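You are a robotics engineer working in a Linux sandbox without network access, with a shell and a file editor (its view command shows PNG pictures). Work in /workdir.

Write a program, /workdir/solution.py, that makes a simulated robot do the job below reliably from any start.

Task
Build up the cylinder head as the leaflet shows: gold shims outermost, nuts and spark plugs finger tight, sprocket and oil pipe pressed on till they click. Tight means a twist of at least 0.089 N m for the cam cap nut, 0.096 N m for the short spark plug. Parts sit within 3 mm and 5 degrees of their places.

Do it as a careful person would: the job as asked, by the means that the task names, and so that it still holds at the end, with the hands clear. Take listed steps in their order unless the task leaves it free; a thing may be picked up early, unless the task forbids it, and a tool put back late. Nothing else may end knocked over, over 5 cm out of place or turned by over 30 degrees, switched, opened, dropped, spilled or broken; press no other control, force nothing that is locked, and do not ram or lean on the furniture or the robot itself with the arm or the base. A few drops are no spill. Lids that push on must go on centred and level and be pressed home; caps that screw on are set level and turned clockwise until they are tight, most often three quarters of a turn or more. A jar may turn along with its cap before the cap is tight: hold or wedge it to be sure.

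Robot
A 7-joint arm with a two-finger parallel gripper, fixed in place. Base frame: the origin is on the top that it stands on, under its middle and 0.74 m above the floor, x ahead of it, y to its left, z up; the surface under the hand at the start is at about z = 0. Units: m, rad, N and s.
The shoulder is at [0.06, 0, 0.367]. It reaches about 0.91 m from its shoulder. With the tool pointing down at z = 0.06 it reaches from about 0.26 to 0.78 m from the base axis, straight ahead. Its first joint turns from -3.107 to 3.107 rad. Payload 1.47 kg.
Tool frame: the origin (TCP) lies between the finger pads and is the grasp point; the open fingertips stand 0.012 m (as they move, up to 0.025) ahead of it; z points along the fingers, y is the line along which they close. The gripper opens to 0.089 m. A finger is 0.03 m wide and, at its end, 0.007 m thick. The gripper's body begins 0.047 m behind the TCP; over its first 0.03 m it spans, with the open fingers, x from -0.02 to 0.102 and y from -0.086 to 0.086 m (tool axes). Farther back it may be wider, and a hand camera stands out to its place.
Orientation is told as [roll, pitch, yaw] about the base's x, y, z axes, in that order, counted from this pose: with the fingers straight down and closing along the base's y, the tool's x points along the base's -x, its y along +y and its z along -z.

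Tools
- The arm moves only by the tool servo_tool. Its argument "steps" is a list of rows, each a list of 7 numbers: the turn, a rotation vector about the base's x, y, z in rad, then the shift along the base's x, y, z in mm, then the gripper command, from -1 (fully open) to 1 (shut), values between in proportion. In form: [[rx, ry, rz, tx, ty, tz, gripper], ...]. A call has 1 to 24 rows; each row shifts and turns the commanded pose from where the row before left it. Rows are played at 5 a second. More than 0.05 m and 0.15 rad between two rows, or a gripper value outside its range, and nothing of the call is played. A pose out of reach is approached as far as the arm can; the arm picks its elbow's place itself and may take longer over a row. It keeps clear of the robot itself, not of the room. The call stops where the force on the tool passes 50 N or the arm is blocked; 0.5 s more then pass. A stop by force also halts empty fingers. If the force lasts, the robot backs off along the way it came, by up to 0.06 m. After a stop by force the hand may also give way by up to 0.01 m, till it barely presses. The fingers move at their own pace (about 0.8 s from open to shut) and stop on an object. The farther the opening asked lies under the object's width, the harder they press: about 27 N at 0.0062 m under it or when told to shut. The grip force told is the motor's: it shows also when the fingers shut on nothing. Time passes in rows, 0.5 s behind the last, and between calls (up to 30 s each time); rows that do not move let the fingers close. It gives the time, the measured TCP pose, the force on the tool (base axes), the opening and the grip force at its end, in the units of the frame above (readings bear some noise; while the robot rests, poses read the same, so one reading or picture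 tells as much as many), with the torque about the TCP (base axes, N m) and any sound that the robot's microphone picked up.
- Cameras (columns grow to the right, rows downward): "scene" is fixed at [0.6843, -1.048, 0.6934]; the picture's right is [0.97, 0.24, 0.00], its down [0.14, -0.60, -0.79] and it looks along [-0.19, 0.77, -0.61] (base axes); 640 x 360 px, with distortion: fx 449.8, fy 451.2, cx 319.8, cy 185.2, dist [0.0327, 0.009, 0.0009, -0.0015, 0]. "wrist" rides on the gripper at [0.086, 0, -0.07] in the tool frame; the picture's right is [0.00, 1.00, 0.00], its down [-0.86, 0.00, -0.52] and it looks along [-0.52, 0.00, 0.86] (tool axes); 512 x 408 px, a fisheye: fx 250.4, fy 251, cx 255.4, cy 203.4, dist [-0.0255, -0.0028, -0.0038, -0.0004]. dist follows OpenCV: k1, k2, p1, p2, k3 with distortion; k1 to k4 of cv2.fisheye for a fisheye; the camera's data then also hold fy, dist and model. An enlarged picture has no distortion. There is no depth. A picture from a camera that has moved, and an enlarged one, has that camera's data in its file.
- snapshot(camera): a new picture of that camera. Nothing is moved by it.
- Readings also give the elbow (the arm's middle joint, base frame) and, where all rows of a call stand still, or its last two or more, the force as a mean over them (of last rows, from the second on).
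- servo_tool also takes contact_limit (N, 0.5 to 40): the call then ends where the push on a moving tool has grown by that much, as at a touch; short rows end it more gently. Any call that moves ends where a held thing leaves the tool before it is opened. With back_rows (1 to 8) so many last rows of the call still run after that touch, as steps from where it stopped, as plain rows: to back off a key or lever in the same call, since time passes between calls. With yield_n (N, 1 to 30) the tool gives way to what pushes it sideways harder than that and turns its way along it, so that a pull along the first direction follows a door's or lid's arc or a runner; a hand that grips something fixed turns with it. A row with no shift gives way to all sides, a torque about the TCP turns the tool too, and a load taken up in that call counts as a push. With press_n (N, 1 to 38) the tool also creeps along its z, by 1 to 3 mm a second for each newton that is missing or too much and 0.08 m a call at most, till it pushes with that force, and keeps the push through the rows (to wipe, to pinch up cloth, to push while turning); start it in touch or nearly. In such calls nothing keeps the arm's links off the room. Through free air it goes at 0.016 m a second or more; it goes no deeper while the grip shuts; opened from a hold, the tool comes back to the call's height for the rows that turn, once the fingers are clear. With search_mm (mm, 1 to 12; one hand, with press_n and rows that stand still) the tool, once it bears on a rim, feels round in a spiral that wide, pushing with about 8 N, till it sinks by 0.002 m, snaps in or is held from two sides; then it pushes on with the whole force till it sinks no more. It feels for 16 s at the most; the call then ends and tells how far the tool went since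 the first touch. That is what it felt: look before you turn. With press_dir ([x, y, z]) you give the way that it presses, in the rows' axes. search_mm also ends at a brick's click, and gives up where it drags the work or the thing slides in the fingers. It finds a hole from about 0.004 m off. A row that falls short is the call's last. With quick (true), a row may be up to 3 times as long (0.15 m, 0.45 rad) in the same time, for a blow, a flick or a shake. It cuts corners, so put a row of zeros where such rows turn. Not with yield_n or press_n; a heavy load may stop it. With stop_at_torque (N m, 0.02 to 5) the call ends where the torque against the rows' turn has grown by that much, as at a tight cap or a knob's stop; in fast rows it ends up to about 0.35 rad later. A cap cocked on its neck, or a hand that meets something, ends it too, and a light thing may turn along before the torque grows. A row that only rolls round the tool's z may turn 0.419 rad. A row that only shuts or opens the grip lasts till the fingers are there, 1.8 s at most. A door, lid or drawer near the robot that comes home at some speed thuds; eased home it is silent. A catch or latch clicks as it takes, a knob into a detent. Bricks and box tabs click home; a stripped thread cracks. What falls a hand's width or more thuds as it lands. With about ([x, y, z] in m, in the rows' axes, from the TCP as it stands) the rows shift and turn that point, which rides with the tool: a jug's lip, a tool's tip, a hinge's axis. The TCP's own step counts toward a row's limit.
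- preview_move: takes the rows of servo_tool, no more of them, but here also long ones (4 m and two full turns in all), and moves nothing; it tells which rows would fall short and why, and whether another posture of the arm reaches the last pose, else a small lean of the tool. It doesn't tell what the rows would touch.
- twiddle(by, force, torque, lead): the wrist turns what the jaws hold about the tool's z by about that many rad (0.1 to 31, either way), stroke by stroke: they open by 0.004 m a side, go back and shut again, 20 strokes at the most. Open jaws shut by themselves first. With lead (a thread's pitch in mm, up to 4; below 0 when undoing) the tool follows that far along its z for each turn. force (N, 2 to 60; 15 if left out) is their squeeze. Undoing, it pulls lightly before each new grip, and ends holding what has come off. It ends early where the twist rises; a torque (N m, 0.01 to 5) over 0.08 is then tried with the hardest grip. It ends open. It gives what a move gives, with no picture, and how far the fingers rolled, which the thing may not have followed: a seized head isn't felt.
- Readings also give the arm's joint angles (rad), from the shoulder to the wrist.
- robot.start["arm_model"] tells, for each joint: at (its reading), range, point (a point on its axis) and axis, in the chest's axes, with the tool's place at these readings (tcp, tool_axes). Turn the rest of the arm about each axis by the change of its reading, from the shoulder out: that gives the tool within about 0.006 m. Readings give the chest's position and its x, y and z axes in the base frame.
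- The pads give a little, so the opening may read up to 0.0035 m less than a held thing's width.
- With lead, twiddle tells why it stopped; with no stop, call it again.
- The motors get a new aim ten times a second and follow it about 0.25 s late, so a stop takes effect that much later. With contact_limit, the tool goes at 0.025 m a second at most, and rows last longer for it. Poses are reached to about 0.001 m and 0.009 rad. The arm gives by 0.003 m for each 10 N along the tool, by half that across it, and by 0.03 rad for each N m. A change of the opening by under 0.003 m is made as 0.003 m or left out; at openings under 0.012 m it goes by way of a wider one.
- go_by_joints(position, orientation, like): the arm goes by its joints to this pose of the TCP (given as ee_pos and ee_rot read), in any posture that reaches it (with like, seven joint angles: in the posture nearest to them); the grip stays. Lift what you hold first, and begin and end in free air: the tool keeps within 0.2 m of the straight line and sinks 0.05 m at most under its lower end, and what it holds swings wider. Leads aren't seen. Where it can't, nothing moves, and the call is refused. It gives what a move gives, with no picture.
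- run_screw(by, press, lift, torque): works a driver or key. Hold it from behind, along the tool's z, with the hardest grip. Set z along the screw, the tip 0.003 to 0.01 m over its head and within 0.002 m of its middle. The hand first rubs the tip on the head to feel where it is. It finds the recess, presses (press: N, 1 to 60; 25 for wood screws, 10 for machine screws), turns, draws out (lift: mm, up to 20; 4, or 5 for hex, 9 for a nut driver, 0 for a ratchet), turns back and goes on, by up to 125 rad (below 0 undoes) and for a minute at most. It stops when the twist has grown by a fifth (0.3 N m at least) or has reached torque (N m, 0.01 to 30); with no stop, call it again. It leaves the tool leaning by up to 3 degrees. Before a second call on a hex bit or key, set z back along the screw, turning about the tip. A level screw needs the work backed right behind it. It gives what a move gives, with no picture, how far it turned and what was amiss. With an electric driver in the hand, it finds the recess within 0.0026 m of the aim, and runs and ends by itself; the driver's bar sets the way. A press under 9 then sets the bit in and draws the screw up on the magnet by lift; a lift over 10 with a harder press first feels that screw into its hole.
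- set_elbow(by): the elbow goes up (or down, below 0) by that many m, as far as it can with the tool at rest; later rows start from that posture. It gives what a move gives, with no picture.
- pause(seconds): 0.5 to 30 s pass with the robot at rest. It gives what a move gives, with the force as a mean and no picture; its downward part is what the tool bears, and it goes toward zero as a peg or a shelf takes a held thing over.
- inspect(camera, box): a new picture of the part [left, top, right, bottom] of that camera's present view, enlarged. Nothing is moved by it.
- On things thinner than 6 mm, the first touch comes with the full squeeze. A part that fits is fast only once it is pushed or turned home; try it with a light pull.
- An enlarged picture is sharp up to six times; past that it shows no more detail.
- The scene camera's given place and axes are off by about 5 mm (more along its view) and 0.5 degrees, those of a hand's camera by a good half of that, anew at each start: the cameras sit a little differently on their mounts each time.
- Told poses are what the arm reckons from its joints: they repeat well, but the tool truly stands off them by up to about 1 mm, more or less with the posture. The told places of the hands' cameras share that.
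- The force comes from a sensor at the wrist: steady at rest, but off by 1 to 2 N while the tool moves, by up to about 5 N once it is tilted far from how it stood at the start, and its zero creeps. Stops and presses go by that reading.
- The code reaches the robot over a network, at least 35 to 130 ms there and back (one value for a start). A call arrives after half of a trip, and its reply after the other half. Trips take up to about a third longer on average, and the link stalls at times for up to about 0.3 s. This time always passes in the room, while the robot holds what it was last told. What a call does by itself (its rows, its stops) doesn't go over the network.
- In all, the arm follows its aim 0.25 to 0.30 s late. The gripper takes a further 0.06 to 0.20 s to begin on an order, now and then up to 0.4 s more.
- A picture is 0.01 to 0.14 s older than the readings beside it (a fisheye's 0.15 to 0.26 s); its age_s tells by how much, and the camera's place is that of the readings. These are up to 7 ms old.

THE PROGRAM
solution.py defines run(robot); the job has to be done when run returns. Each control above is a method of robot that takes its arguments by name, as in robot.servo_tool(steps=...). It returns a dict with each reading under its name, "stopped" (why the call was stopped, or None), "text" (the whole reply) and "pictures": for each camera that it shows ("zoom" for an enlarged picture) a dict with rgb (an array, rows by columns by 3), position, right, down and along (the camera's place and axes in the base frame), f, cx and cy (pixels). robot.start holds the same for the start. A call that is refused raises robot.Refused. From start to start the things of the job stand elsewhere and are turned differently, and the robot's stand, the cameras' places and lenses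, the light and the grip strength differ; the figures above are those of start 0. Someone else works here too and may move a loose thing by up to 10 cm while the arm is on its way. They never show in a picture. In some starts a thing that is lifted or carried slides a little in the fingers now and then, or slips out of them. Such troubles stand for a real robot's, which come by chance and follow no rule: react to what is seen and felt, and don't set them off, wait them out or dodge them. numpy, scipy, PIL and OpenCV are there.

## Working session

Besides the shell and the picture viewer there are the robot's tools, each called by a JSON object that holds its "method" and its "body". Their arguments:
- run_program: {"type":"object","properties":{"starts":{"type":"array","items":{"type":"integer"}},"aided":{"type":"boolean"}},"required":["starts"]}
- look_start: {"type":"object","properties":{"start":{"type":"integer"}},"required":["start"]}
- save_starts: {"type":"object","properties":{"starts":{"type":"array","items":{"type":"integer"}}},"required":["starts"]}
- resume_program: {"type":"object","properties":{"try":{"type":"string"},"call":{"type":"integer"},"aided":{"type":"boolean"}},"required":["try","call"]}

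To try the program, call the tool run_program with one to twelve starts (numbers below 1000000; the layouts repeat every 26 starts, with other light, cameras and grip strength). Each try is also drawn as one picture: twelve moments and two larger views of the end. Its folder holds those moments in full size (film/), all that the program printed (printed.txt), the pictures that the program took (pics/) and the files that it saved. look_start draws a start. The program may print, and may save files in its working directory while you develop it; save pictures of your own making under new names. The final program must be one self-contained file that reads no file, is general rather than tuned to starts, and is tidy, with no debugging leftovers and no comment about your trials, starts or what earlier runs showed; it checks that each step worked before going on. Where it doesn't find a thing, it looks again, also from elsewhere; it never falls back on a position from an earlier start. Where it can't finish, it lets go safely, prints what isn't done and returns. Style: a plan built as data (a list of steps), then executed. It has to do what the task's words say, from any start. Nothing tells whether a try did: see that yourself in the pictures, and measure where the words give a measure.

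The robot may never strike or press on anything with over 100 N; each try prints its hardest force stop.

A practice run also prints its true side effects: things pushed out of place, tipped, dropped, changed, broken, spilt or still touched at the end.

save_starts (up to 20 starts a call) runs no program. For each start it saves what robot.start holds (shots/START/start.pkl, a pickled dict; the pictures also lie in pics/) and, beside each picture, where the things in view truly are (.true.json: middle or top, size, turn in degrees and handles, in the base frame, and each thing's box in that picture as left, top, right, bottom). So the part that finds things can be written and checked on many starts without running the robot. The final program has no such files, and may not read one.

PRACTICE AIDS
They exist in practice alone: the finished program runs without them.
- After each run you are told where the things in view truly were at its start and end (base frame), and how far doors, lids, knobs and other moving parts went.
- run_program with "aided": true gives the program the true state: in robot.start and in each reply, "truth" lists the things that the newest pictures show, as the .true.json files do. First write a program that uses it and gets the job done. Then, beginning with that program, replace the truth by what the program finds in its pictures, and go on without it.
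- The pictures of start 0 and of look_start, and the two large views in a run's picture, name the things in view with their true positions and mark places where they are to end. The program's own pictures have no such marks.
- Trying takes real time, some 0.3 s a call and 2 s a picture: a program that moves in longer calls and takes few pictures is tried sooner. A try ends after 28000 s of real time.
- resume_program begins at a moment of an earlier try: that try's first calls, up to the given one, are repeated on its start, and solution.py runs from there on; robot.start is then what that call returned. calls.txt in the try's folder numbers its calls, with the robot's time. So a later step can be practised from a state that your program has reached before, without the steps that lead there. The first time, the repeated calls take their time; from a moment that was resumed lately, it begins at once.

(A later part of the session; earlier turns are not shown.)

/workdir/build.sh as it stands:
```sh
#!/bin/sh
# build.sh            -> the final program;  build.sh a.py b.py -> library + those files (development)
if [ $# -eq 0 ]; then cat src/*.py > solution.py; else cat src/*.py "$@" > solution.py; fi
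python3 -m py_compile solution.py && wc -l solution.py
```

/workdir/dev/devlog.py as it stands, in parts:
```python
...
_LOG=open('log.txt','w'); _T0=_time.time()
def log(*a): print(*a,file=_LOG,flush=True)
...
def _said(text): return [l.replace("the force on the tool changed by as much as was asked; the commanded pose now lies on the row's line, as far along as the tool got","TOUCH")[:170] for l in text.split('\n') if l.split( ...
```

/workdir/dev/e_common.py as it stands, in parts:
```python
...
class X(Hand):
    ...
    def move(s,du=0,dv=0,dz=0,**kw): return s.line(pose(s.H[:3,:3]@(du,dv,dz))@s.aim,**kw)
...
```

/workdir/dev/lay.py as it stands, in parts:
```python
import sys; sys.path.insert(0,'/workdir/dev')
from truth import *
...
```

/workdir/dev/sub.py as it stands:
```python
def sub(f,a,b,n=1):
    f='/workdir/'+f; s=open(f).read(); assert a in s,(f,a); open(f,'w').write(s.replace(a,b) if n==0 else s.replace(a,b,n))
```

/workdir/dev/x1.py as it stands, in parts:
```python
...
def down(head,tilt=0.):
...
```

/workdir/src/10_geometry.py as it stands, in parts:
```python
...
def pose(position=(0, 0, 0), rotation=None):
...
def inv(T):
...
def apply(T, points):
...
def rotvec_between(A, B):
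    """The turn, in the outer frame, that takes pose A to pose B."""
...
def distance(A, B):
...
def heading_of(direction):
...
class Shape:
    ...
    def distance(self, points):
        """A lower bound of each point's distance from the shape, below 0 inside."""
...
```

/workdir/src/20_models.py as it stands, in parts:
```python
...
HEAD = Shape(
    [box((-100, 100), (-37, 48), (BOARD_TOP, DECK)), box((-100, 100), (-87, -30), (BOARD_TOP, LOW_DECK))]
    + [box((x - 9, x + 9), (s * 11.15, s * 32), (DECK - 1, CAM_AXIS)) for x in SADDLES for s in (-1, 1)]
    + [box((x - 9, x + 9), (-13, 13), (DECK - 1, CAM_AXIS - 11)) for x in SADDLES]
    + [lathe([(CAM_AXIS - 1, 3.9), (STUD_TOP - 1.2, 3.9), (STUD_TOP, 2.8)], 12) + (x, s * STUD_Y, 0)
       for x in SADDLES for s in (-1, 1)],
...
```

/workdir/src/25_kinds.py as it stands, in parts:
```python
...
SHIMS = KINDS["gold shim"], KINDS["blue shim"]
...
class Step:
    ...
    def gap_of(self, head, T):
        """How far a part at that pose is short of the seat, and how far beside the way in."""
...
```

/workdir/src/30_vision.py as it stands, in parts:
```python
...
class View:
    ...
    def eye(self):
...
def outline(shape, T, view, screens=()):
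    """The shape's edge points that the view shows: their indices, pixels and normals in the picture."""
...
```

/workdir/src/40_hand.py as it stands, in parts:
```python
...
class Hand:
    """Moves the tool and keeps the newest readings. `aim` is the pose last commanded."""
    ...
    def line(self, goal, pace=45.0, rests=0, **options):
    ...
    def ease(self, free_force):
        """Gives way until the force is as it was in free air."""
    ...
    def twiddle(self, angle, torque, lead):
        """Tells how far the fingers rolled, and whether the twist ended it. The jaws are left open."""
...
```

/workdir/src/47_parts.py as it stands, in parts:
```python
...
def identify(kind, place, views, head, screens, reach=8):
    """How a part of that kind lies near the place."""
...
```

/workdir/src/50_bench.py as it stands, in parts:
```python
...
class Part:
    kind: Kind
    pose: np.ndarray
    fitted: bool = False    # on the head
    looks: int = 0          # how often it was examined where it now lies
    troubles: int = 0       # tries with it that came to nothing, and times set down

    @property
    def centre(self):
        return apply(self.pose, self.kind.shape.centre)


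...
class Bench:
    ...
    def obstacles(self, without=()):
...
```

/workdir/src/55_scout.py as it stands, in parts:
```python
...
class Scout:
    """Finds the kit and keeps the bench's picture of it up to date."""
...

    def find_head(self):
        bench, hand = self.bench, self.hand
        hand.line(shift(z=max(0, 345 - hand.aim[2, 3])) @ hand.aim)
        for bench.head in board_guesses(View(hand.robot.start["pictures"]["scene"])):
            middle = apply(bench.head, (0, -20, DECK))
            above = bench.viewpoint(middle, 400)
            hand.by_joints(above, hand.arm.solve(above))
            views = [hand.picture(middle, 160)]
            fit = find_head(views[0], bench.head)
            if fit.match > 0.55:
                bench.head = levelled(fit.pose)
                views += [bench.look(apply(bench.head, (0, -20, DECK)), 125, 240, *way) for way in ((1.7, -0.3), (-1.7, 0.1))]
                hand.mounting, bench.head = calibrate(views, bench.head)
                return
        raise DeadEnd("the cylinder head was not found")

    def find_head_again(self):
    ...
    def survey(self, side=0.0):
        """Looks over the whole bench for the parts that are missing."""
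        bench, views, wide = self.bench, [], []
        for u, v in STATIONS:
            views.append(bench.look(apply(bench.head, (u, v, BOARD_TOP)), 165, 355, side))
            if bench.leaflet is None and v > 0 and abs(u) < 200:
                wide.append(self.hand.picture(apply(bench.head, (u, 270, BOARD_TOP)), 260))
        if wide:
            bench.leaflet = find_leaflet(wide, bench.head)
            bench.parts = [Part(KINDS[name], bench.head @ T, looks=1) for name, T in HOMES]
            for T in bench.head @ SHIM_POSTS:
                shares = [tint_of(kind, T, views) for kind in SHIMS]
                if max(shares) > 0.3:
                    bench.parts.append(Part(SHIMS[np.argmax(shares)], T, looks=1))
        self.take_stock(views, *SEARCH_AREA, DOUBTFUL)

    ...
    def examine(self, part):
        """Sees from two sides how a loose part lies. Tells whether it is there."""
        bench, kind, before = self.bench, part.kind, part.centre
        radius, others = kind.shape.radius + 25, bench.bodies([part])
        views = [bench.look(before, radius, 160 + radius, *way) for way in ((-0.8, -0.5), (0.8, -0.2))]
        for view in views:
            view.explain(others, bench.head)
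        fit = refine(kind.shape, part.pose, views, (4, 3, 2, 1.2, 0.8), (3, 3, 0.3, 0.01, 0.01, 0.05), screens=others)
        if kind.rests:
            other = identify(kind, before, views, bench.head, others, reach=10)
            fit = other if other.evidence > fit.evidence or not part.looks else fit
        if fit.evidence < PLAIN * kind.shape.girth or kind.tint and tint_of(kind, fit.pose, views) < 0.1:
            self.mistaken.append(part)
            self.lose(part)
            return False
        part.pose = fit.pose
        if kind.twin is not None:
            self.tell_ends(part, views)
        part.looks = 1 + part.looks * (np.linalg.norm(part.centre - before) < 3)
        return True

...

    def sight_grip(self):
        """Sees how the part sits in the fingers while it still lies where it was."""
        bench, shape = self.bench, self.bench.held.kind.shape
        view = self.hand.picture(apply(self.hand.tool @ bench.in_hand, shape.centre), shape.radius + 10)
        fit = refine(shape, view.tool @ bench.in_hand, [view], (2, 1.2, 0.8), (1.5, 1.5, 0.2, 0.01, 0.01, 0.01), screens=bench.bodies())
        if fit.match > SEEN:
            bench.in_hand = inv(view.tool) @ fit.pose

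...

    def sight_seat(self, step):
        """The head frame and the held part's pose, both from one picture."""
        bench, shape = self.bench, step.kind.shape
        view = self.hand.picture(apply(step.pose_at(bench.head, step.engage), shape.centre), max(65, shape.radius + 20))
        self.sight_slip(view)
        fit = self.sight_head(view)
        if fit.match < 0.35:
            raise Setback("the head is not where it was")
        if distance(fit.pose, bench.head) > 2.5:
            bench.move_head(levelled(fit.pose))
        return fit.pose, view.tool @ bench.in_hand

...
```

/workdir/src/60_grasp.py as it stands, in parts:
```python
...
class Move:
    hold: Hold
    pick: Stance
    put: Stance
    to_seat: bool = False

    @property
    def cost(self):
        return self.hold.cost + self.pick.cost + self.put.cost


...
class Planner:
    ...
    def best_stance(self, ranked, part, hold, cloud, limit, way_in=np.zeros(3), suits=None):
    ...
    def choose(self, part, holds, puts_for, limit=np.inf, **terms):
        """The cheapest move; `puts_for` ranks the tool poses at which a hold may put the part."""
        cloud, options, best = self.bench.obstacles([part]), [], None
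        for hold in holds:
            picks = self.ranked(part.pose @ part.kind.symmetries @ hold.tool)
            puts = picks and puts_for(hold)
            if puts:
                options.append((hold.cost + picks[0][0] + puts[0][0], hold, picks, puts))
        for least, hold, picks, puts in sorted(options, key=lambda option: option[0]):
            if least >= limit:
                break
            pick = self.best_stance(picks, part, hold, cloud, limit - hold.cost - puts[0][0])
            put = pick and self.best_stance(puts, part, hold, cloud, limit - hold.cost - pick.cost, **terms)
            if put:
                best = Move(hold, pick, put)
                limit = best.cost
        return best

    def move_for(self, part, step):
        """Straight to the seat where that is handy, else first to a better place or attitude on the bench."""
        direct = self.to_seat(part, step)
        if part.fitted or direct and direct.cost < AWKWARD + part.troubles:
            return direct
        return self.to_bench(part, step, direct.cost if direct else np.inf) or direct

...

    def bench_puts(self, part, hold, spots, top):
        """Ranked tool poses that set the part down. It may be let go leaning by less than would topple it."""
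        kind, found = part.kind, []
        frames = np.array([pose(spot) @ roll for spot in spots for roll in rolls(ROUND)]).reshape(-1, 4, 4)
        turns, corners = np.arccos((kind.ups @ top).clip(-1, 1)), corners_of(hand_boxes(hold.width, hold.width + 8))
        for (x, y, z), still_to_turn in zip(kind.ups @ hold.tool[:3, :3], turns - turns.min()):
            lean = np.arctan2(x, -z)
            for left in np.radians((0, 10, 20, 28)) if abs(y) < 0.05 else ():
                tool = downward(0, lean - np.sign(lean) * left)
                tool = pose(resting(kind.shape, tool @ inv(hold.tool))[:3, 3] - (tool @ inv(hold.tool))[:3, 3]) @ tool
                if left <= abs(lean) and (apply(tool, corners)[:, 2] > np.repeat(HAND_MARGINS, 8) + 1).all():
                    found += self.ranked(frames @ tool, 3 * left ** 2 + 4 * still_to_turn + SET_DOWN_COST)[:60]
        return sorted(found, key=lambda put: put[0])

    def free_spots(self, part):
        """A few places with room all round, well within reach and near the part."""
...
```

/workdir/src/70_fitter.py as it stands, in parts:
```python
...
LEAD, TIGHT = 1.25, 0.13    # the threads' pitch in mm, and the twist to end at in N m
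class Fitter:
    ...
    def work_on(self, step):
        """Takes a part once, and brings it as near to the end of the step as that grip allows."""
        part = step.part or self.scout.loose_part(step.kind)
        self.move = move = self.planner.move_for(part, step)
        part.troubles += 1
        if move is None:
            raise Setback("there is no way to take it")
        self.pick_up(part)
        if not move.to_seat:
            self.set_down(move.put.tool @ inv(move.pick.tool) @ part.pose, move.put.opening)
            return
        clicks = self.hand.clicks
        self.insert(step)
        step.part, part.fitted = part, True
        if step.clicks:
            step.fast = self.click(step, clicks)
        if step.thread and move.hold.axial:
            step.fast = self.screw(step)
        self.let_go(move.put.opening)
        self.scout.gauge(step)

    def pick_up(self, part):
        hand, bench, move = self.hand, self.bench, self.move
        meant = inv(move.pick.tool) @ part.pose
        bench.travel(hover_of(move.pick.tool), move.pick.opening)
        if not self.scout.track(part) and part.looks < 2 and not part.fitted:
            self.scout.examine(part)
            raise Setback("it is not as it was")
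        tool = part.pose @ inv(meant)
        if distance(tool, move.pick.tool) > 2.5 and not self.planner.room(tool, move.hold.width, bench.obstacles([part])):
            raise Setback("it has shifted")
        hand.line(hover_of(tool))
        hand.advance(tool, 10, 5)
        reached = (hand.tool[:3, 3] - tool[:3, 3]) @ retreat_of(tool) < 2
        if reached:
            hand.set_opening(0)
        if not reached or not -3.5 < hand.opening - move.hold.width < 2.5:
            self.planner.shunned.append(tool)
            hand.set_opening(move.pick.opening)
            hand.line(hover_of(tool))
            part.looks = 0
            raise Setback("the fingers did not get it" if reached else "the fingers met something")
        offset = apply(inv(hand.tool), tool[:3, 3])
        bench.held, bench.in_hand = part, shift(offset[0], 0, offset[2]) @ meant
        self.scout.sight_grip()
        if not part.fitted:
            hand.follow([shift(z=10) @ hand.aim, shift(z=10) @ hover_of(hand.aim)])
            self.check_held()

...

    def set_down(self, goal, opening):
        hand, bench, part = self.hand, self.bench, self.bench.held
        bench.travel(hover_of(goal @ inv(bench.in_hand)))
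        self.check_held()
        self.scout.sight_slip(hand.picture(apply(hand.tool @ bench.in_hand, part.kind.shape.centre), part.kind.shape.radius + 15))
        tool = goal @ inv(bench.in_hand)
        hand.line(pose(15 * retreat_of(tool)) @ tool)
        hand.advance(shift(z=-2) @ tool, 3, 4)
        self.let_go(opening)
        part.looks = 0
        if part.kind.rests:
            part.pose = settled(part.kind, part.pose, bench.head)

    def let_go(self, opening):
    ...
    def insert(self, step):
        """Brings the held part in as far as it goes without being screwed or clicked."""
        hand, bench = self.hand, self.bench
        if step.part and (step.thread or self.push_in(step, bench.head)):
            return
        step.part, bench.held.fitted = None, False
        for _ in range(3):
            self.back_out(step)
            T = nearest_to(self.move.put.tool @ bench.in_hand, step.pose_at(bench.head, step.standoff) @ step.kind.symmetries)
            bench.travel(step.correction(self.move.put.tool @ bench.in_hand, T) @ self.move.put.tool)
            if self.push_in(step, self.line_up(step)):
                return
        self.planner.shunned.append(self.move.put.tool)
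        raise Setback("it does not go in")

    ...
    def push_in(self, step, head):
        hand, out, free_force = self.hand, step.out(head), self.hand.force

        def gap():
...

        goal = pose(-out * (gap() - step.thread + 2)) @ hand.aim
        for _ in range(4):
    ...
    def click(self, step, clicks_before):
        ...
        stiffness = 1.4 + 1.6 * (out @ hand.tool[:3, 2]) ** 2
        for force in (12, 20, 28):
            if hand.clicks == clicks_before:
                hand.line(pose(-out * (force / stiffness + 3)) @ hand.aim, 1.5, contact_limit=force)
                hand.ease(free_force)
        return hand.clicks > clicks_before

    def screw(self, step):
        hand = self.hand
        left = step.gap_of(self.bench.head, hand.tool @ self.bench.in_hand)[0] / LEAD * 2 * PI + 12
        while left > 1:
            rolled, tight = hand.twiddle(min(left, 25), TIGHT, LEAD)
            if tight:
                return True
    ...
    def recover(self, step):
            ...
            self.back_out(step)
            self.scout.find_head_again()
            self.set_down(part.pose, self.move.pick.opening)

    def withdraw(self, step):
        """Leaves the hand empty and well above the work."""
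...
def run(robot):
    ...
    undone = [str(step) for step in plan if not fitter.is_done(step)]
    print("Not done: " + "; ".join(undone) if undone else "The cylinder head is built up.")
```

```bash
cd /workdir; cat > /tmp/ed3.py <<'E'
import sys; sys.path.insert(0,'/workdir/dev')
from sub import sub
F='src/70_fitter.py'
sub(F,"if step.part and (step.thread or self.push_in(step, bench.head)):","if step.part and self.push_in(step, bench.head):")
sub(F,"goal = pose(-out * (gap() - step.thread + 2)) @ hand.aim","goal = pose(-out * (max(gap() - step.thread, 0) + 2)) @ hand.aim")
sub(F,'''        for force in (12, 20, 28):
            if hand.clicks == clicks_before:
                hand.line(pose(-out * (force / stiffness + 3)) @ hand.aim, 1.5, contact_limit=force)
                hand.ease(free_force)
        return hand.clicks > clicks_before
''','''        for force in (12, 20, 28):
            if hand.clicks == clicks_before:
                hand.line(pose(-out * (force / stiffness + 3)) @ hand.aim, 1.5, contact_limit=force)
                hand.ease(free_force)
        if hand.clicks > clicks_before:
            return True
        pushed = hand.tool
        hand.line(pose(out * 6) @ hand.aim, 0.7, contact_limit=4)
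        holds = hand.stopped and distance(hand.tool, pushed) < 1.2
        self.push_in(step, self.bench.head)
        return holds
''')
sub(F,'''            self.scout.find_head_again()
            self.set_down(part.pose, self.move.pick.opening)
''','''            self.scout.find_head_again()
            put = self.planner.put_away(part, self.move.hold, step) or self.move.pick
            self.set_down(put)
''')
sub(F,"            self.set_down(move.put.tool @ inv(move.pick.tool) @ part.pose, move.put.opening)\n","            self.set_down(move.put)\n")
sub(F,'''    def set_down(self, goal, opening):
        hand, bench, part = self.hand, self.bench, self.bench.held
''','''    def set_down(self, stance):
        hand, bench, part = self.hand, self.bench, self.bench.held
        goal = stance.tool @ self.move.in_hand
''')
sub(F,"        self.let_go(opening)\n        part.looks","        self.let_go(stance.opening)\n        part.looks")
sub(F,"        meant = inv(move.pick.tool) @ part.pose\n","")
sub(F,"part.pose @ inv(meant)","part.pose @ inv(move.in_hand)")
sub(F,"offset[2]) @ meant","offset[2]) @ move.in_hand")
G='src/60_grasp.py'
sub(G,"    put: Stance\n","    put: Stance\n    in_hand: np.ndarray     # the part in the tool frame\n")
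sub(G,"Move(hold, pick, put)","Move(hold, pick, put, inv(pick.tool) @ part.pose)")
sub(G,'''    def bench_puts(''','''    def put_away(self, part, hold, step):
        """Where a part that is in the hand may be set down."""
        puts = self.bench_puts(part, hold, self.free_spots(part), step.seat[2, :3]) if part.kind.rests else []
        return self.best_stance(puts, part, hold, self.bench.obstacles([part]), np.inf)

    def bench_puts(''')
sub('src/55_scout.py','''            other = identify(kind, before, views, bench.head, others, reach=10)
            fit = other if other.evidence > fit.evidence or not part.looks else fit
''','''            fit = max(fit, identify(kind, before, views, bench.head, others, reach=10), key=lambda fit: fit.evidence)
''')
E
python3 /tmp/ed3.py
cat > dev/trace.py <<'E'

# ---- development tracing (not part of the final program)
import os as _os, functools as _ft, traceback as _tb
_S=dict(f=None,fits=[],views=[],n=0,t=0.0,truth=[],depth=0,calls=0)
QUICK=globals().get('QUICK',False)
def _H(): return inv(_S['f'].bench.head) if _S['f'] else np.eye(4)
def _p(v): return '('+','.join('%.1f'%x for x in v)+')'
def _at(part): return _p(apply(_H(),part.centre))+'z%.2f'%part.pose[2,2]
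def _lean(T): return '%d/%d'%(np.degrees(np.arctan2(T[2,0],-T[2,2])),np.degrees(np.arcsin(T[2,1].clip(-1,1))))
def L(*a): log('%6.1f'%_S['t'],*a)
def _true(part,T=None):
    c=apply(part.pose if T is None else T,part.kind.shape.centre); key=part.kind.name.split()[-1]
    ts=[t for t in _S['truth'] or [] if t['name'].split()[-1]==key]
    if not ts: return ''
    t=min(ts,key=lambda t:np.linalg.norm(np.array(t['centre'])*1000-c))
    return ' TRUE-est%s t%s'%(_p(_H()[:3,:3]@(np.array(t['centre'])*1000-c)),t['tilt'])
_read0=Hand.read
def _read(s,r):
    _read0(s,r); _S['t']=r.get('t',0)
    said=_said(s.text) if _S['f'] else []
    if said: L('   said',said,'at',_p(apply(_H(),s.tool[:3,3])),'F',_p(_H()[:3,:3]@s.force),'w%.1f'%s.opening)
Hand.read=_read
_refine0=refine
def refine(*a,**k):
    f=_refine0(*a,**k); _S['fits'].append((a[0],f)); return f
_pic0=Hand.picture
def _pic(s,p,r):
    v=_pic0(s,p,r); _S['views'].append(v); _S['n']+=1; v.n=_S['n']; return v
Hand.picture=_pic
def _draw(label,extra=()):
    b=_S['f'].bench; _os.makedirs('ov',exist_ok=True)
    for v in _S['views']:
        im=(255*(v.rgb[:,:,::-1]/255.)**.8).astype(np.uint8)
        items=list(extra)+([(b.held.kind.shape,v.tool@b.in_hand)] if b.held else [])
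        for k,(shape,T) in enumerate(items):
            for q in outline(shape,T,v,[it for it in items if it[0] is not shape])[1]: cv2.circle(im,tuple(np.round(q*8).astype(int)),7,(255,0,255) if shape is HEAD else (0,0,255),-1,cv2.LINE_AA,3)
        cv2.putText(im,'%d %s'%(v.n,label),(4,16),0,.55,(0,255,255),1,cv2.LINE_AA)
        cv2.imwrite('ov/%03d_%s.jpg'%(v.n,label.split()[0]),im,[1,80])
    _S['views']=[]
def _wrap(cls,name):
    def deco(after):
        orig=getattr(cls,name)
        def w(s,*a,**k):
            i=len(_S['fits']); b=_S['f'].bench; pre=dict(in_hand=b.in_hand,pose=a[0].pose if a and isinstance(a[0],Part) else None,t=_time.time()); r=None
            try: r=orig(s,*a,**k); return r
            finally:
                try: after(s,r,[f for f in _S['fits'][i:]],pre,*a,**k)
                except Exception: log(_tb.format_exc())
        setattr(cls,name,w); return after
    return deco
def _m(fits,head=False): return '/'.join('%.2f'%f.match for sh,f in fits if (sh is HEAD)==head)
def _dh(b,pre):
    c=b.held.kind.shape.centre
    return 'dhand%s %s'%(_p(apply(b.in_hand,c)-apply(pre['in_hand'],c)),_p(np.degrees(rotvec_between(pre['in_hand'],b.in_hand))))
@_wrap(Scout,'find_head')
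def _(s,r,fits,pre): L('head',_p(s.bench.head[:3,3]),'%.1f'%np.degrees(heading_of(s.bench.head[:,0])),_m(fits,True)); _S['views']=[]
@_wrap(Scout,'take_stock')
def _(s,r,fits,pre,*a):
    L('stock',' '.join(p.kind.name[:4]+'(%d,%d,%d z%.1f)'%(*apply(_H(),p.centre),p.pose[2,2]) for p in s.bench.parts if not p.fitted and not p.looks),'shims',[p.kind.name[0] for p in s.bench.parts if p.kind in SHIMS],'%.0fs'%(_time.time()-pre['t']))
    _draw('stock',[(p.kind.shape,p.pose) for p in s.bench.parts])
@_wrap(Scout,'examine')
def _(s,r,fits,pre,part):
    L('examine',part.kind.name,r,_at(part),'moved',_p(part.centre-apply(pre['pose'],part.kind.shape.centre)),'ev',' '.join('%.0f'%f.evidence for sh,f in fits[:13]),'m',_m(fits[:5]),_true(part)); _draw('examine',[(part.kind.shape,part.pose)])
@_wrap(Scout,'track')
def _(s,r,fits,pre,part):
    L('  track',r,_m(fits),'len%.0f'%fits[0][1].length,'moved',_p(_H()[:3,:3]@(apply(fits[0][1].pose,part.kind.shape.centre)-apply(pre['pose'],part.kind.shape.centre))),_true(part)); _draw('track',[(part.kind.shape,fits[0][1].pose)])
@_wrap(Scout,'sight_grip')
def _(s,r,fits,pre):
    b=s.bench; L('  grip w%.1f'%s.hand.opening,_m(fits),_dh(b,pre),_true(b.held,s.hand.tool@b.in_hand)); _draw('grip')
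@_wrap(Scout,'sight_seat')
def _(s,r,fits,pre,step):
    b=s.bench; h=fits[-1][1].pose; T=s.hand.tool@b.in_hand if r is None else r[1]; own=[f for f in fits if f[0] is not HEAD]
    slid=max(own[1:],key=lambda f:f[1].evidence)[1]; c=step.kind.shape.centre
    L('  seat %.2f/%.2f'%(own[0][1].match,slid.match),'slid',_p(s.hand.tool[:3,:3].T@(apply(slid.pose,c)-apply(own[0][1].pose,c))),_dh(b,pre),'head',_m(fits,True),_p(apply(_H(),h[:3,3])),'off',_p(apply(inv(h),apply(T,c))-apply(step.seat,c)),_true(b.held,T)); _draw('seat',[(HEAD,h)])
@_wrap(Scout,'gauge')
def _(s,r,fits,pre,step):
    own=[f for sh,f in fits if sh is step.kind.shape]
    L('  gauge views',len(_S['views']),'best %.2f'%max(f.match for f in own),'head',_m(fits,True),*(('gap %.1f aside %.1f'%step.gap_of(s.bench.head,step.part.pose),_true(step.part)) if step.part else ('LOST',))); _draw('gauge',[(HEAD,s.bench.head)]+([(step.kind.shape,step.part.pose)] if step.part else []))
@_wrap(Planner,'move_for')
def _(s,m,fits,pre,part,step):
    L('PLAN',step,_at(part),'NONE' if m is None else '%s c%.1f w%d %s o%d > %s o%d at %s'%('seat' if m.to_seat else 'DOWN',m.cost,m.hold.width,_lean(m.pick.tool),m.pick.opening,_lean(m.put.tool),m.put.opening,_p(apply(_H(),m.put.tool[:3,3]))),'%.0fs'%(_time.time()-pre['t']))
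@_wrap(Fitter,'push_in')
def _(s,r,fits,pre,step,head): L('  push',r,'gap %.1f aside %.1f'%step.gap_of(head,s.hand.tool@s.bench.in_hand),'F',_p(_H()[:3,:3]@s.hand.force))
@_wrap(Fitter,'click')
def _(s,r,fits,pre,step,n): L('  click',r,'gap %.1f'%step.gap_of(s.bench.head,s.hand.tool@s.bench.in_hand)[0])
@_wrap(Fitter,'set_down')
def _(s,r,fits,pre,st): L('  set down',_m(fits)); _draw('down')
if QUICK:
    def _screw(s,step):
        s.hand.twiddle(2.2,TIGHT,LEAD); return True
    Fitter.screw=_screw
    _done0=Fitter.is_done; _g0=Scout.gauge
    Fitter.is_done=lambda s,step: bool(step.fast and step.part) if step.thread else _done0(s,step)
    def _g(s,step):
        fast=step.fast; step.fast=step.fast and not step.thread; _g0(s,step); step.fast=fast
    Scout.gauge=_g
_print0=print
def print(*a): L('PRINT',*a); _print0(*a) if not str(a[0]).startswith('Not done') else _print0(str(a[0])[:60])
_init0=Fitter.__init__
class _Robot:
    def __init__(s,r): s._r=r
    def __getattr__(s,k):
        x=getattr(s._r,k)
        if k not in('inspect',): return x
        def f(**kw):
            r=x(**kw); _S['truth']=r.get('truth'); return r
        return f
def _init(s,robot): _init0(s,_Robot(robot)); _S['f']=s
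Fitter.__init__=_init
_run0=run
def run(robot):
    try: _run0(robot)
    except Exception: log(_tb.format_exc()); raise
    finally: L('END real %.0fs'%(_time.time()-_T0))
E
echo 'QUICK=True' > dev/quick.py
./build.sh dev/devlog.py dev/quick.py dev/trace.py; cat /tmp/t40.txt | cut -c1-250
```

```text
1921 solution.py
```

{"method": "run_program", "body": {"starts": [0,3,8,13], "aided": true}}

```text
start 0: the program crashed; ended at 17 s after 8 calls; force stops 0; side effects: none; picture: runs/019_start0/film.png
truly, at the start (base frame, m): bucket tappet middle [0.363, -0.364, 0.027], turned 53.0 degrees; gold valve shim middle [0.485, -0.575, 0.025], turned 90.0 degrees; bucket tappet middle [0.399, -0.431, 0.027], turned -159.0 degrees; blue valve shim middle [0.485, -0.528, 0.025], turned 90.0 degrees; bucket tappet middle [0.6, -0.578, 0.012], turned -180.0 degrees; blue valve shim middle [0.485, -0.434, 0.025], turned 90.0 degrees; bucket tappet middle [0.599, -0.196, 0.012], turned -115.0 degrees; gold valve shim middle [0.485, -0.481, 0.025], turned 90.0 degrees; twin camshaft middle [0.327, -0.251, 0.075], turned -109.0 degrees; cam bearing cap middle [0.32, -0.576, 0.025], turned 58.0 degrees; cam bearing cap middle [0.444, -0.474, 0.025], turned -1.0 degrees; thrust spacer middle [0.455, -0.045, 0.035], turned -180.0 degrees; cam cap nut middle [0.403, -0.584, 0.022], turned 7.0 degrees; cam cap nut middle [0.448, -0.53, 0.022], turned 177.0 degrees; cam cap nut middle [0.36, -0.309, 0.022], turned -101.0 degrees; cam cap nut middle [0.523, -0.399, 0.022], turned -141.0 degrees
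truly, at the end (base frame, m): bucket tappet middle [0.363, -0.364, 0.027], turned 53.0 degrees; gold valve shim middle [0.485, -0.575, 0.025], turned 90.0 degrees; bucket tappet middle [0.399, -0.431, 0.027], turned -159.0 degrees; blue valve shim middle [0.485, -0.528, 0.025], turned 90.0 degrees; bucket tappet middle [0.6, -0.578, 0.012], turned -180.0 degrees; blue valve shim middle [0.485, -0.434, 0.025], turned 90.0 degrees; bucket tappet middle [0.599, -0.196, 0.012], turned -115.0 degrees; gold valve shim middle [0.485, -0.481, 0.025], turned 90.0 degrees; twin camshaft middle [0.327, -0.251, 0.075], turned -109.0 degrees; cam bearing cap middle [0.32, -0.576, 0.025], turned 58.0 degrees; cam bearing cap middle [0.444, -0.474, 0.025], turned -1.0 degrees; thrust spacer middle [0.455, -0.045, 0.035], turned -180.0 degrees; cam cap nut middle [0.403, -0.584, 0.022], turned 7.0 degrees; cam cap nut middle [0.448, -0.53, 0.022], turned 177.0 degrees; cam cap nut middle [0.36, -0.309, 0.022], turned -101.0 degrees; cam cap nut middle [0.523, -0.399, 0.022], turned -141.0 degrees
,**k)
         ~~~~~^^^^^^^^^^^^^^^^^^^^^^^^^^^^^^^^^^^^^^^^^^^^
  File "solution.py", line 1863, in _
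    def _(s,r,fits,pre): L('head',_p(s.bench.head[:3,3]),'%.1f'%np.degrees(heading_of(s.bench.head[:,0])),_m(fits,True)); _S['views']=[]
                         ~^^^^^^^^^^^^^^^^^^^^^^^^^^^^^^^^^^^^^^^^^^^^^^^^^^^^^^^^^^^^^^^^^^^^^^^^^^^^^^^^^^^^^^^^^^^^^^
  File "solution.py", line 1817, in L
    def L(*a): log('%6.1f'%_S['t'],*a)
               ~~~^^^^^^^^^^^^^^^^^^^^
  File "solution.py", line 1804, in log
    def log(*a): print(*a,file=_LOG,flush=True)
                 ~~~~~^^^^^^^^^^^^^^^^^^^^^^^^^
TypeError: print() got an unexpected keyword argument 'file'

During handling of the above exception, another exception occurred:

Traceback (most recent call last):
  File "solution.py", line 1919, in run
    try: _run0(robot)
         ~~~~~^^^^^^^
  File "solution.py", line 1790, in run
    fitter.scout.find_head()
    ~~~~~~~~~~~~~~~~~~~~~~^^
  File "solution.py", line 1855, in w
    except Exception: log(_tb.format_exc())
                      ~~~^^^^^^^^^^^^^^^^^^
  File "solution.py", line 1804, in log
    def log(*a): print(*a,file=_LOG,flush=True)
                 ~~~~~^^^^^^^^^^^^^^^^^^^^^^^^^
TypeError: print() got an unexpected keyword argument 'file'

During handling of the above exception, another exception occurred:

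Traceback (most recent call last):
  File "solution.py", line 1920, in run
    except Exception: log(_tb.format_exc()); raise
                      ~~~^^^^^^^^^^^^^^^^^^
  File "solution.py", line 1804, in log
    def log(*a): print(*a,file=_LOG,flush=True)
                 ~~~~~^^^^^^^^^^^^^^^^^^^^^^^^^
TypeError: print() got an unexpected keyword argument 'file'

During handling of the above exception, another exception occurred:

Traceback (most recent call last):
  File "solution.py", line 1921, in run
    finally: L('END real %.0fs'%(_time.time()-_T0))
             ~^^^^^^^^^^^^^^^^^^^^^^^^^^^^^^^^^^^^^
  File "solution.py", line 1817, in L
    def L(*a): log('%6.1f'%_S['t'],*a)
               ~~~^^^^^^^^^^^^^^^^^^^^
  File "solution.py", line 1804, in log
    def log(*a): print(*a,file=_LOG,flush=True)
                 ~~~~~^^^^^^^^^^^^^^^^^^^^^^^^^
TypeError: print() got an unexpected keyword argument 'file'

start 3: the program crashed; ended at 17 s after 9 calls; force stops 0; side effects: none; picture: runs/019_start3/film.png
truly, at the start (base frame, m): bucket tappet middle [0.357, -0.443, 0.027], turned 150.0 degrees; gold valve shim middle [0.485, -0.575, 0.025], turned 90.0 degrees; bucket tappet middle [0.347, -0.636, 0.013], turned 180.0 degrees; blue valve shim middle [0.485, -0.528, 0.025], turned 90.0 degrees; bucket tappet middle [0.605, -0.289, 0.012], turned -154.0 degrees; blue valve shim middle [0.485, -0.434, 0.025], turned 90.0 degrees; bucket tappet middle [0.364, -0.325, 0.027], turned 75.0 degrees; gold valve shim middle [0.485, -0.481, 0.025], turned 90.0 degrees; twin camshaft middle [0.327, -0.251, 0.075], turned -77.0 degrees; cam bearing cap middle [0.605, -0.533, 0.017], turned 38.0 degrees; cam bearing cap middle [0.6, -0.397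, 0.02], turned -111.0 degrees; thrust spacer middle [0.455, -0.045, 0.035], turned -180.0 degrees; cam cap nut middle [0.388, -0.602, 0.022], turned 44.0 degrees; cam cap nut middle [0.404, -0.546, 0.022], turned 57.0 degrees; cam cap nut middle [0.572, -0.224, 0.022], turned 95.0 degrees; cam cap nut middle [0.291, -0.12, 0.022], turned -38.0 degrees
truly, at the end (base frame, m): bucket tappet middle [0.357, -0.443, 0.027], turned 150.0 degrees; gold valve shim middle [0.485, -0.575, 0.025], turned 90.0 degrees; bucket tappet middle [0.347, -0.636, 0.013], turned 180.0 degrees; blue valve shim middle [0.485, -0.528, 0.025], turned 90.0 degrees; bucket tappet middle [0.605, -0.289, 0.012], turned -154.0 degrees; blue valve shim middle [0.485, -0.434, 0.025], turned 90.0 degrees; bucket tappet middle [0.364, -0.325, 0.027], turned 75.0 degrees; gold valve shim middle [0.485, -0.481, 0.025], turned 90.0 degrees; twin camshaft middle [0.327, -0.251, 0.075], turned -77.0 degrees; cam bearing cap middle [0.605, -0.533, 0.017], turned 38.0 degrees; cam bearing cap middle [0.6, -0.397, 0.02], turned -111.0 degrees; thrust spacer middle [0.455, -0.045, 0.035], turned -180.0 degrees; cam cap nut middle [0.388, -0.602, 0.022], turned 44.0 degrees; cam cap nut middle [0.404, -0.546, 0.022], turned 57.0 degrees; cam cap nut middle [0.572, -0.224, 0.022], turned 95.0 degrees; cam cap nut middle [0.291, -0.12, 0.022], turned -38.0 degrees
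,**k)
         ~~~~~^^^^^^^^^^^^^^^^^^^^^^^^^^^^^^^^^^^^^^^^^^^^
  File "solution.py", line 1863, in _
    def _(s,r,fits,pre): L('head',_p(s.bench.head[:3,3]),'%.1f'%np.degrees(heading_of(s.bench.head[:,0])),_m(fits,True)); _S['views']=[]
                         ~^^^^^^^^^^^^^^^^^^^^^^^^^^^^^^^^^^^^^^^^^^^^^^^^^^^^^^^^^^^^^^^^^^^^^^^^^^^^^^^^^^^^^^^^^^^^^^
  File "solution.py", line 1817, in L
    def L(*a): log('%6.1f'%_S['t'],*a)
               ~~~^^^^^^^^^^^^^^^^^^^^
  File "solution.py", line 1804, in log
    def log(*a): print(*a,file=_LOG,flush=True)
                 ~~~~~^^^^^^^^^^^^^^^^^^^^^^^^^
TypeError: print() got an unexpected keyword argument 'file'

During handling of the above exception, another exception occurred:

Traceback (most recent call last):
  File "solution.py", line 1919, in run
    try: _run0(robot)
         ~~~~~^^^^^^^
  File "solution.py", line 1790, in run
    fitter.scout.find_head()
    ~~~~~~~~~~~~~~~~~~~~~~^^
  File "solution.py", line 1855, in w
    except Exception: log(_tb.format_exc())
                      ~~~^^^^^^^^^^^^^^^^^^
  File "solution.py", line 1804, in log
    def log(*a): print(*a,file=_LOG,flush=True)
                 ~~~~~^^^^^^^^^^^^^^^^^^^^^^^^^
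TypeError: print() got an unexpected keyword argument 'file'

During handling of the above exception, another exception occurred:

Traceback (most recent call last):
  File "solution.py", line 1920, in run
    except Exception: log(_tb.format_exc()); raise
                      ~~~^^^^^^^^^^^^^^^^^^
  File "solution.py", line 1804, in log
    def log(*a): print(*a,file=_LOG,flush=True)
                 ~~~~~^^^^^^^^^^^^^^^^^^^^^^^^^
TypeError: print() got an unexpected keyword argument 'file'

During handling of the above exception, another exception occurred:

Traceback (most recent call last):
  File "solution.py", line 1921, in run
    finally: L('END real %.0fs'%(_time.time()-_T0))
             ~^^^^^^^^^^^^^^^^^^^^^^^^^^^^^^^^^^^^^
  File "solution.py", line 1817, in L
    def L(*a): log('%6.1f'%_S['t'],*a)
               ~~~^^^^^^^^^^^^^^^^^^^^
  File "solution.py", line 1804, in log
    def log(*a): print(*a,file=_LOG,flush=True)
                 ~~~~~^^^^^^^^^^^^^^^^^^^^^^^^^
TypeError: print() got an unexpected keyword argument 'file'

start 8: the program crashed; ended at 17 s after 8 calls; force stops 0; side effects: none; picture: runs/019_start8/film.png
truly, at the start (base frame, m): bucket tappet middle [0.648, -0.184, 0.027], turned -144.0 degrees; gold valve shim middle [0.75, -0.064, 0.025], turned 135.0 degrees; bucket tappet middle [0.71, 0.165, 0.013], turned -133.0 degrees; blue valve shim middle [0.716, -0.03, 0.025], turned 135.0 degrees; bucket tappet middle [0.809, 0.066, 0.013], turned 131.0 degrees; blue valve shim middle [0.65, 0.036, 0.025], turned 135.0 degrees; bucket tappet middle [0.626, 0.242, 0.014], turned 137.0 degrees; gold valve shim middle [0.683, 0.003, 0.025], turned 135.0 degrees; twin camshaft middle [0.409, 0.053, 0.075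], turned -28.0 degrees; cam bearing cap middle [0.53, -0.096, 0.025], turned -34.0 degrees; cam bearing cap middle [0.51, -0.019, 0.025], turned -44.0 degrees; thrust spacer middle [0.354, 0.29, 0.035], turned -135.0 degrees; cam cap nut middle [0.697, -0.146, 0.022], turned 63.0 degrees; cam cap nut middle [0.769, -0.127, 0.007], turned 39.0 degrees; cam cap nut middle [0.614, -0.109, 0.022], turned -36.0 degrees; cam cap nut middle [0.38, 0.116, 0.022], turned 4.0 degrees
truly, at the end (base frame, m): bucket tappet middle [0.648, -0.184, 0.027], turned -144.0 degrees; gold valve shim middle [0.75, -0.064, 0.025], turned 135.0 degrees; bucket tappet middle [0.71, 0.165, 0.013], turned -133.0 degrees; blue valve shim middle [0.716, -0.03, 0.025], turned 135.0 degrees; bucket tappet middle [0.809, 0.066, 0.013], turned 131.0 degrees; blue valve shim middle [0.65, 0.036, 0.025], turned 135.0 degrees; bucket tappet middle [0.626, 0.242, 0.014], turned 137.0 degrees; gold valve shim middle [0.683, 0.003, 0.025], turned 135.0 degrees; twin camshaft middle [0.409, 0.053, 0.075], turned -28.0 degrees; cam bearing cap middle [0.53, -0.096, 0.025], turned -34.0 degrees; cam bearing cap middle [0.51, -0.019, 0.025], turned -44.0 degrees; cam cap nut middle [0.697, -0.146, 0.022], turned 63.0 degrees; cam cap nut middle [0.769, -0.127, 0.007], turned 39.0 degrees; cam cap nut middle [0.614, -0.109, 0.022], turned -36.0 degrees; cam cap nut middle [0.38, 0.116, 0.022], turned 4.0 degrees; cam sprocket middle [0.308, 0.336, 0.048], turned 45.0 degrees
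,**k)
         ~~~~~^^^^^^^^^^^^^^^^^^^^^^^^^^^^^^^^^^^^^^^^^^^^
  File "solution.py", line 1863, in _
    def _(s,r,fits,pre): L('head',_p(s.bench.head[:3,3]),'%.1f'%np.degrees(heading_of(s.bench.head[:,0])),_m(fits,True)); _S['views']=[]
                         ~^^^^^^^^^^^^^^^^^^^^^^^^^^^^^^^^^^^^^^^^^^^^^^^^^^^^^^^^^^^^^^^^^^^^^^^^^^^^^^^^^^^^^^^^^^^^^^
  File "solution.py", line 1817, in L
    def L(*a): log('%6.1f'%_S['t'],*a)
               ~~~^^^^^^^^^^^^^^^^^^^^
  File "solution.py", line 1804, in log
    def log(*a): print(*a,file=_LOG,flush=True)
                 ~~~~~^^^^^^^^^^^^^^^^^^^^^^^^^
TypeError: print() got an unexpected keyword argument 'file'

During handling of the above exception, another exception occurred:

Traceback (most recent call last):
  File "solution.py", line 1919, in run
    try: _run0(robot)
         ~~~~~^^^^^^^
  File "solution.py", line 1790, in run
    fitter.scout.find_head()
    ~~~~~~~~~~~~~~~~~~~~~~^^
  File "solution.py", line 1855, in w
    except Exception: log(_tb.format_exc())
                      ~~~^^^^^^^^^^^^^^^^^^
  File "solution.py", line 1804, in log
    def log(*a): print(*a,file=_LOG,flush=True)
                 ~~~~~^^^^^^^^^^^^^^^^^^^^^^^^^
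TypeError: print() got an unexpected keyword argument 'file'

During handling of the above exception, another exception occurred:

Traceback (most recent call last):
  File "solution.py", line 1920, in run
    except Exception: log(_tb.format_exc()); raise
                      ~~~^^^^^^^^^^^^^^^^^^
  File "solution.py", line 1804, in log
    def log(*a): print(*a,file=_LOG,flush=True)
                 ~~~~~^^^^^^^^^^^^^^^^^^^^^^^^^
TypeError: print() got an unexpected keyword argument 'file'

During handling of the above exception, another exception occurred:

Traceback (most recent call last):
  File "solution.py", line 1921, in run
    finally: L('END real %.0fs'%(_time.time()-_T0))
             ~^^^^^^^^^^^^^^^^^^^^^^^^^^^^^^^^^^^^^
  File "solution.py", line 1817, in L
    def L(*a): log('%6.1f'%_S['t'],*a)
               ~~~^^^^^^^^^^^^^^^^^^^^
  File "solution.py", line 1804, in log
    def log(*a): print(*a,file=_LOG,flush=True)
                 ~~~~~^^^^^^^^^^^^^^^^^^^^^^^^^
TypeError: print() got an unexpected keyword argument 'file'

start 13: the program crashed; ended at 17 s after 9 calls; force stops 0; side effects: none; picture: runs/019_start13/film.png
truly, at the start (base frame, m): bucket tappet middle [0.558, -0.609, 0.013], turned -94.0 degrees; gold valve shim middle [0.435, -0.625, 0.025], turned 90.0 degrees; bucket tappet middle [0.553, -0.355, 0.012], turned 44.0 degrees; blue valve shim middle [0.435, -0.578, 0.025], turned 90.0 degrees; bucket tappet middle [0.562, -0.25, 0.013], turned -90.0 degrees; blue valve shim middle [0.435, -0.484, 0.025], turned 90.0 degrees; bucket tappet middle [0.324, -0.416, 0.027], turned -36.0 degrees; gold valve shim middle [0.435, -0.531, 0.025], turned 90.0 degrees; twin camshaft middle [0.277, -0.301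, 0.075], turned -59.0 degrees; cam bearing cap middle [0.552, -0.541, 0.009], turned 102.0 degrees; cam bearing cap middle [0.252, -0.512, 0.025], turned 172.0 degrees; thrust spacer middle [0.405, -0.095, 0.035], turned -180.0 degrees; cam cap nut middle [0.375, -0.625, 0.022], turned 90.0 degrees; cam cap nut middle [0.388, -0.676, 0.007], turned 54.0 degrees; cam cap nut middle [0.398, -0.511, 0.022], turned 99.0 degrees; cam cap nut middle [0.532, -0.479, 0.022], turned 103.0 degrees
truly, at the end (base frame, m): bucket tappet middle [0.558, -0.609, 0.013], turned -94.0 degrees; gold valve shim middle [0.435, -0.625, 0.025], turned 90.0 degrees; bucket tappet middle [0.553, -0.355, 0.012], turned 44.0 degrees; blue valve shim middle [0.435, -0.578, 0.025], turned 90.0 degrees; bucket tappet middle [0.562, -0.25, 0.013], turned -90.0 degrees; blue valve shim middle [0.435, -0.484, 0.025], turned 90.0 degrees; bucket tappet middle [0.324, -0.416, 0.027], turned -36.0 degrees; gold valve shim middle [0.435, -0.531, 0.025], turned 90.0 degrees; twin camshaft middle [0.277, -0.301, 0.075], turned -59.0 degrees; cam bearing cap middle [0.552, -0.541, 0.009], turned 102.0 degrees; cam bearing cap middle [0.252, -0.512, 0.025], turned 172.0 degrees; thrust spacer middle [0.405, -0.095, 0.035], turned -180.0 degrees; cam cap nut middle [0.375, -0.625, 0.022], turned 90.0 degrees; cam cap nut middle [0.388, -0.676, 0.007], turned 54.0 degrees; cam cap nut middle [0.398, -0.511, 0.022], turned 99.0 degrees; cam cap nut middle [0.532, -0.479, 0.022], turned 103.0 degrees
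,**k)
         ~~~~~^^^^^^^^^^^^^^^^^^^^^^^^^^^^^^^^^^^^^^^^^^^^
  File "solution.py", line 1863, in _
    def _(s,r,fits,pre): L('head',_p(s.bench.head[:3,3]),'%.1f'%np.degrees(heading_of(s.bench.head[:,0])),_m(fits,True)); _S['views']=[]
                         ~^^^^^^^^^^^^^^^^^^^^^^^^^^^^^^^^^^^^^^^^^^^^^^^^^^^^^^^^^^^^^^^^^^^^^^^^^^^^^^^^^^^^^^^^^^^^^^
  File "solution.py", line 1817, in L
    def L(*a): log('%6.1f'%_S['t'],*a)
               ~~~^^^^^^^^^^^^^^^^^^^^
  File "solution.py", line 1804, in log
    def log(*a): print(*a,file=_LOG,flush=True)
                 ~~~~~^^^^^^^^^^^^^^^^^^^^^^^^^
TypeError: print() got an unexpected keyword argument 'file'

During handling of the above exception, another exception occurred:

Traceback (most recent call last):
  File "solution.py", line 1919, in run
    try: _run0(robot)
         ~~~~~^^^^^^^
  File "solution.py", line 1790, in run
    fitter.scout.find_head()
    ~~~~~~~~~~~~~~~~~~~~~~^^
  File "solution.py", line 1855, in w
    except Exception: log(_tb.format_exc())
                      ~~~^^^^^^^^^^^^^^^^^^
  File "solution.py", line 1804, in log
    def log(*a): print(*a,file=_LOG,flush=True)
                 ~~~~~^^^^^^^^^^^^^^^^^^^^^^^^^
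TypeError: print() got an unexpected keyword argument 'file'

During handling of the above exception, another exception occurred:

Traceback (most recent call last):
  File "solution.py", line 1920, in run
    except Exception: log(_tb.format_exc()); raise
                      ~~~^^^^^^^^^^^^^^^^^^
  File "solution.py", line 1804, in log
    def log(*a): print(*a,file=_LOG,flush=True)
                 ~~~~~^^^^^^^^^^^^^^^^^^^^^^^^^
TypeError: print() got an unexpected keyword argument 'file'

During handling of the above exception, another exception occurred:

Traceback (most recent call last):
  File "solution.py", line 1921, in run
    finally: L('END real %.0fs'%(_time.time()-_T0))
             ~^^^^^^^^^^^^^^^^^^^^^^^^^^^^^^^^^^^^^
  File "solution.py", line 1817, in L
    def L(*a): log('%6.1f'%_S['t'],*a)
               ~~~^^^^^^^^^^^^^^^^^^^^
  File "solution.py", line 1804, in log
    def log(*a): print(*a,file=_LOG,flush=True)
                 ~~~~~^^^^^^^^^^^^^^^^^^^^^^^^^
TypeError: print() got an unexpected keyword argument 'file'
```

```bash
cd /workdir; cat /tmp/t40.txt | cut -c1-200 | grep -v "^[0138] \|^9 \|^1[01] " | tail -42
```

```text
(no output)
```

```bash
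cd /workdir; python3 - <<'E'
import sys; sys.path.insert(0,'/workdir/dev')
from sub import sub
sub('dev/devlog.py',"def log(*a): print(*a,file=_LOG,flush=True)","def log(*a): _LOG.write(' '.join(map(str,a))+'\\n'); _LOG.flush()")
sub('dev/trace.py',"except Exception: log(_tb.format_exc()); raise","except Exception: log(_tb.format_exc()); _print0('DEV CRASH')")
sub('dev/trace.py',"_print0(*a) if not str(a[0]).startswith('Not done') else _print0(str(a[0])[:60])","_print0(str(a[0])[:60]) if str(a[0]).startswith(('Not done','Stopped','The cyl')) else 0")
E
./build.sh dev/devlog.py dev/quick.py dev/trace.py; python3 -c "import pyflakes" ; python3 -c "import pylint"; cat /tmp/t40.txt | wc
```

```text
1921 solution.py
      0       0       0Traceback (most recent call last):
  File "<string>", line 1, in <module>
    import pyflakes
ModuleNotFoundError: No module named 'pyflakes'
Traceback (most recent call last):
  File "<string>", line 1, in <module>
    import pylint
ModuleNotFoundError: No module named 'pylint'
```

{"method": "run_program", "body": {"starts": [0,13], "aided": true}}

```text
start 0: the program ran to its end; ended at 439 s after 292 calls; force stops 0; side effects: none; picture: runs/020_start0/film.png
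truly, at the start (base frame, m): bucket tappet middle [0.363, -0.364, 0.027], turned 53.0 degrees; gold valve shim middle [0.485, -0.575, 0.025], turned 90.0 degrees; bucket tappet middle [0.399, -0.431, 0.027], turned -159.0 degrees; blue valve shim middle [0.485, -0.528, 0.025], turned 90.0 degrees; bucket tappet middle [0.6, -0.578, 0.012], turned -180.0 degrees; blue valve shim middle [0.485, -0.434, 0.025], turned 90.0 degrees; bucket tappet middle [0.599, -0.196, 0.012], turned -115.0 degrees; gold valve shim middle [0.485, -0.481, 0.025], turned 90.0 degrees; twin camshaft middle [0.327, -0.251, 0.075], turned -109.0 degrees; cam bearing cap middle [0.32, -0.576, 0.025], turned 58.0 degrees; cam bearing cap middle [0.444, -0.474, 0.025], turned -1.0 degrees; thrust spacer middle [0.455, -0.045, 0.035], turned -180.0 degrees; cam cap nut middle [0.403, -0.584, 0.022], turned 7.0 degrees; cam cap nut middle [0.448, -0.53, 0.022], turned 177.0 degrees; cam cap nut middle [0.36, -0.309, 0.022], turned -101.0 degrees; cam cap nut middle [0.523, -0.399, 0.022], turned -141.0 degrees
truly, at the end (base frame, m): bucket tappet middle [0.458, -0.348, 0.075], turned -20.0 degrees; gold valve shim middle [0.459, -0.347, 0.088], turned 61.0 degrees; bucket tappet middle [0.458, -0.292, 0.075], turned 166.0 degrees; bucket tappet middle [0.458, -0.192, 0.075], turned 106.0 degrees; twin camshaft middle [0.458, -0.251, 0.103], turned 0.0 degrees; cam bearing cap middle [0.32, -0.576, 0.025], turned 58.0 degrees; cam bearing cap middle [0.423, 0.193, 0.009], turned 47.0 degrees; thrust spacer middle [0.455, -0.045, 0.035], turned 0.0 degrees; cam cap nut middle [0.403, -0.584, 0.022], turned 7.0 degrees; cam cap nut middle [0.448, -0.53, 0.022], turned 177.0 degrees; cam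 cap nut middle [0.36, -0.309, 0.022], turned -101.0 degrees; cam cap nut middle [0.523, -0.399, 0.022], turned -141.0 degrees; cam sprocket middle [0.455, 0.02, 0.048], turned 0.0 degrees; copper oil pipe middle [0.36, -0.02, 0.047], turned 90.0 degrees; short spark plug middle [0.468, 0.071, 0.025], turned -178.0 degrees; short spark plug middle [0.317, -0.071, 0.025], turned 51.0 degrees
Stopped: too many tries came to nothing.
Not done: cap at (-50, 0); cap at (50, 0); nut at (-50, -23)

start 13: the program ran to its end; ended at 518 s after 349 calls; force stops 0; side effects: head job leaflet is still touched; picture: runs/020_start13/film.png
truly, at the start (base frame, m): bucket tappet middle [0.558, -0.609, 0.013], turned -94.0 degrees; gold valve shim middle [0.435, -0.625, 0.025], turned 90.0 degrees; bucket tappet middle [0.553, -0.355, 0.012], turned 44.0 degrees; blue valve shim middle [0.435, -0.578, 0.025], turned 90.0 degrees; bucket tappet middle [0.562, -0.25, 0.013], turned -90.0 degrees; blue valve shim middle [0.435, -0.484, 0.025], turned 90.0 degrees; bucket tappet middle [0.324, -0.416, 0.027], turned -36.0 degrees; gold valve shim middle [0.435, -0.531, 0.025], turned 90.0 degrees; twin camshaft middle [0.277, -0.301, 0.075], turned -59.0 degrees; cam bearing cap middle [0.552, -0.541, 0.009], turned 102.0 degrees; cam bearing cap middle [0.252, -0.512, 0.025], turned 172.0 degrees; thrust spacer middle [0.405, -0.095, 0.035], turned -180.0 degrees; cam cap nut middle [0.375, -0.625, 0.022], turned 90.0 degrees; cam cap nut middle [0.388, -0.676, 0.007], turned 54.0 degrees; cam cap nut middle [0.398, -0.511, 0.022], turned 99.0 degrees; cam cap nut middle [0.532, -0.479, 0.022], turned 103.0 degrees
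truly, at the end (base frame, m): bucket tappet middle [0.408, -0.242, 0.075], turned -123.0 degrees; gold valve shim middle [0.407, -0.398, 0.088], turned 91.0 degrees; bucket tappet middle [0.408, -0.342, 0.075], turned -44.0 degrees; blue valve shim middle [0.409, -0.342, 0.088], turned 61.0 degrees; bucket tappet middle [0.408, -0.298, 0.075], turned 158.0 degrees; blue valve shim middle [0.435, -0.484, 0.025], turned 90.0 degrees; bucket tappet middle [0.408, -0.398, 0.075], turned 51.0 degrees; gold valve shim middle [0.435, -0.531, 0.025], turned 90.0 degrees; twin camshaft middle [0.277, -0.302, 0.075], turned -60.0 degrees; cam bearing cap middle [0.552, -0.541, 0.009], turned 102.0 degrees; cam bearing cap middle [0.252, -0.512, 0.025], turned 172.0 degrees; thrust spacer middle [0.405, -0.095, 0.035], turned 0.0 degrees; cam cap nut middle [0.375, -0.625, 0.022], turned 90.0 degrees; cam cap nut middle [0.388, -0.676, 0.007], turned 54.0 degrees; cam cap nut middle [0.398, -0.511, 0.022], turned 99.0 degrees; cam cap nut middle [0.463, -0.474, 0.022], turned 105.0 degrees
Stopped: no blue shim was found.
Not done: blue shim at (22, 0); gold shim at (78, 0); camsha
```

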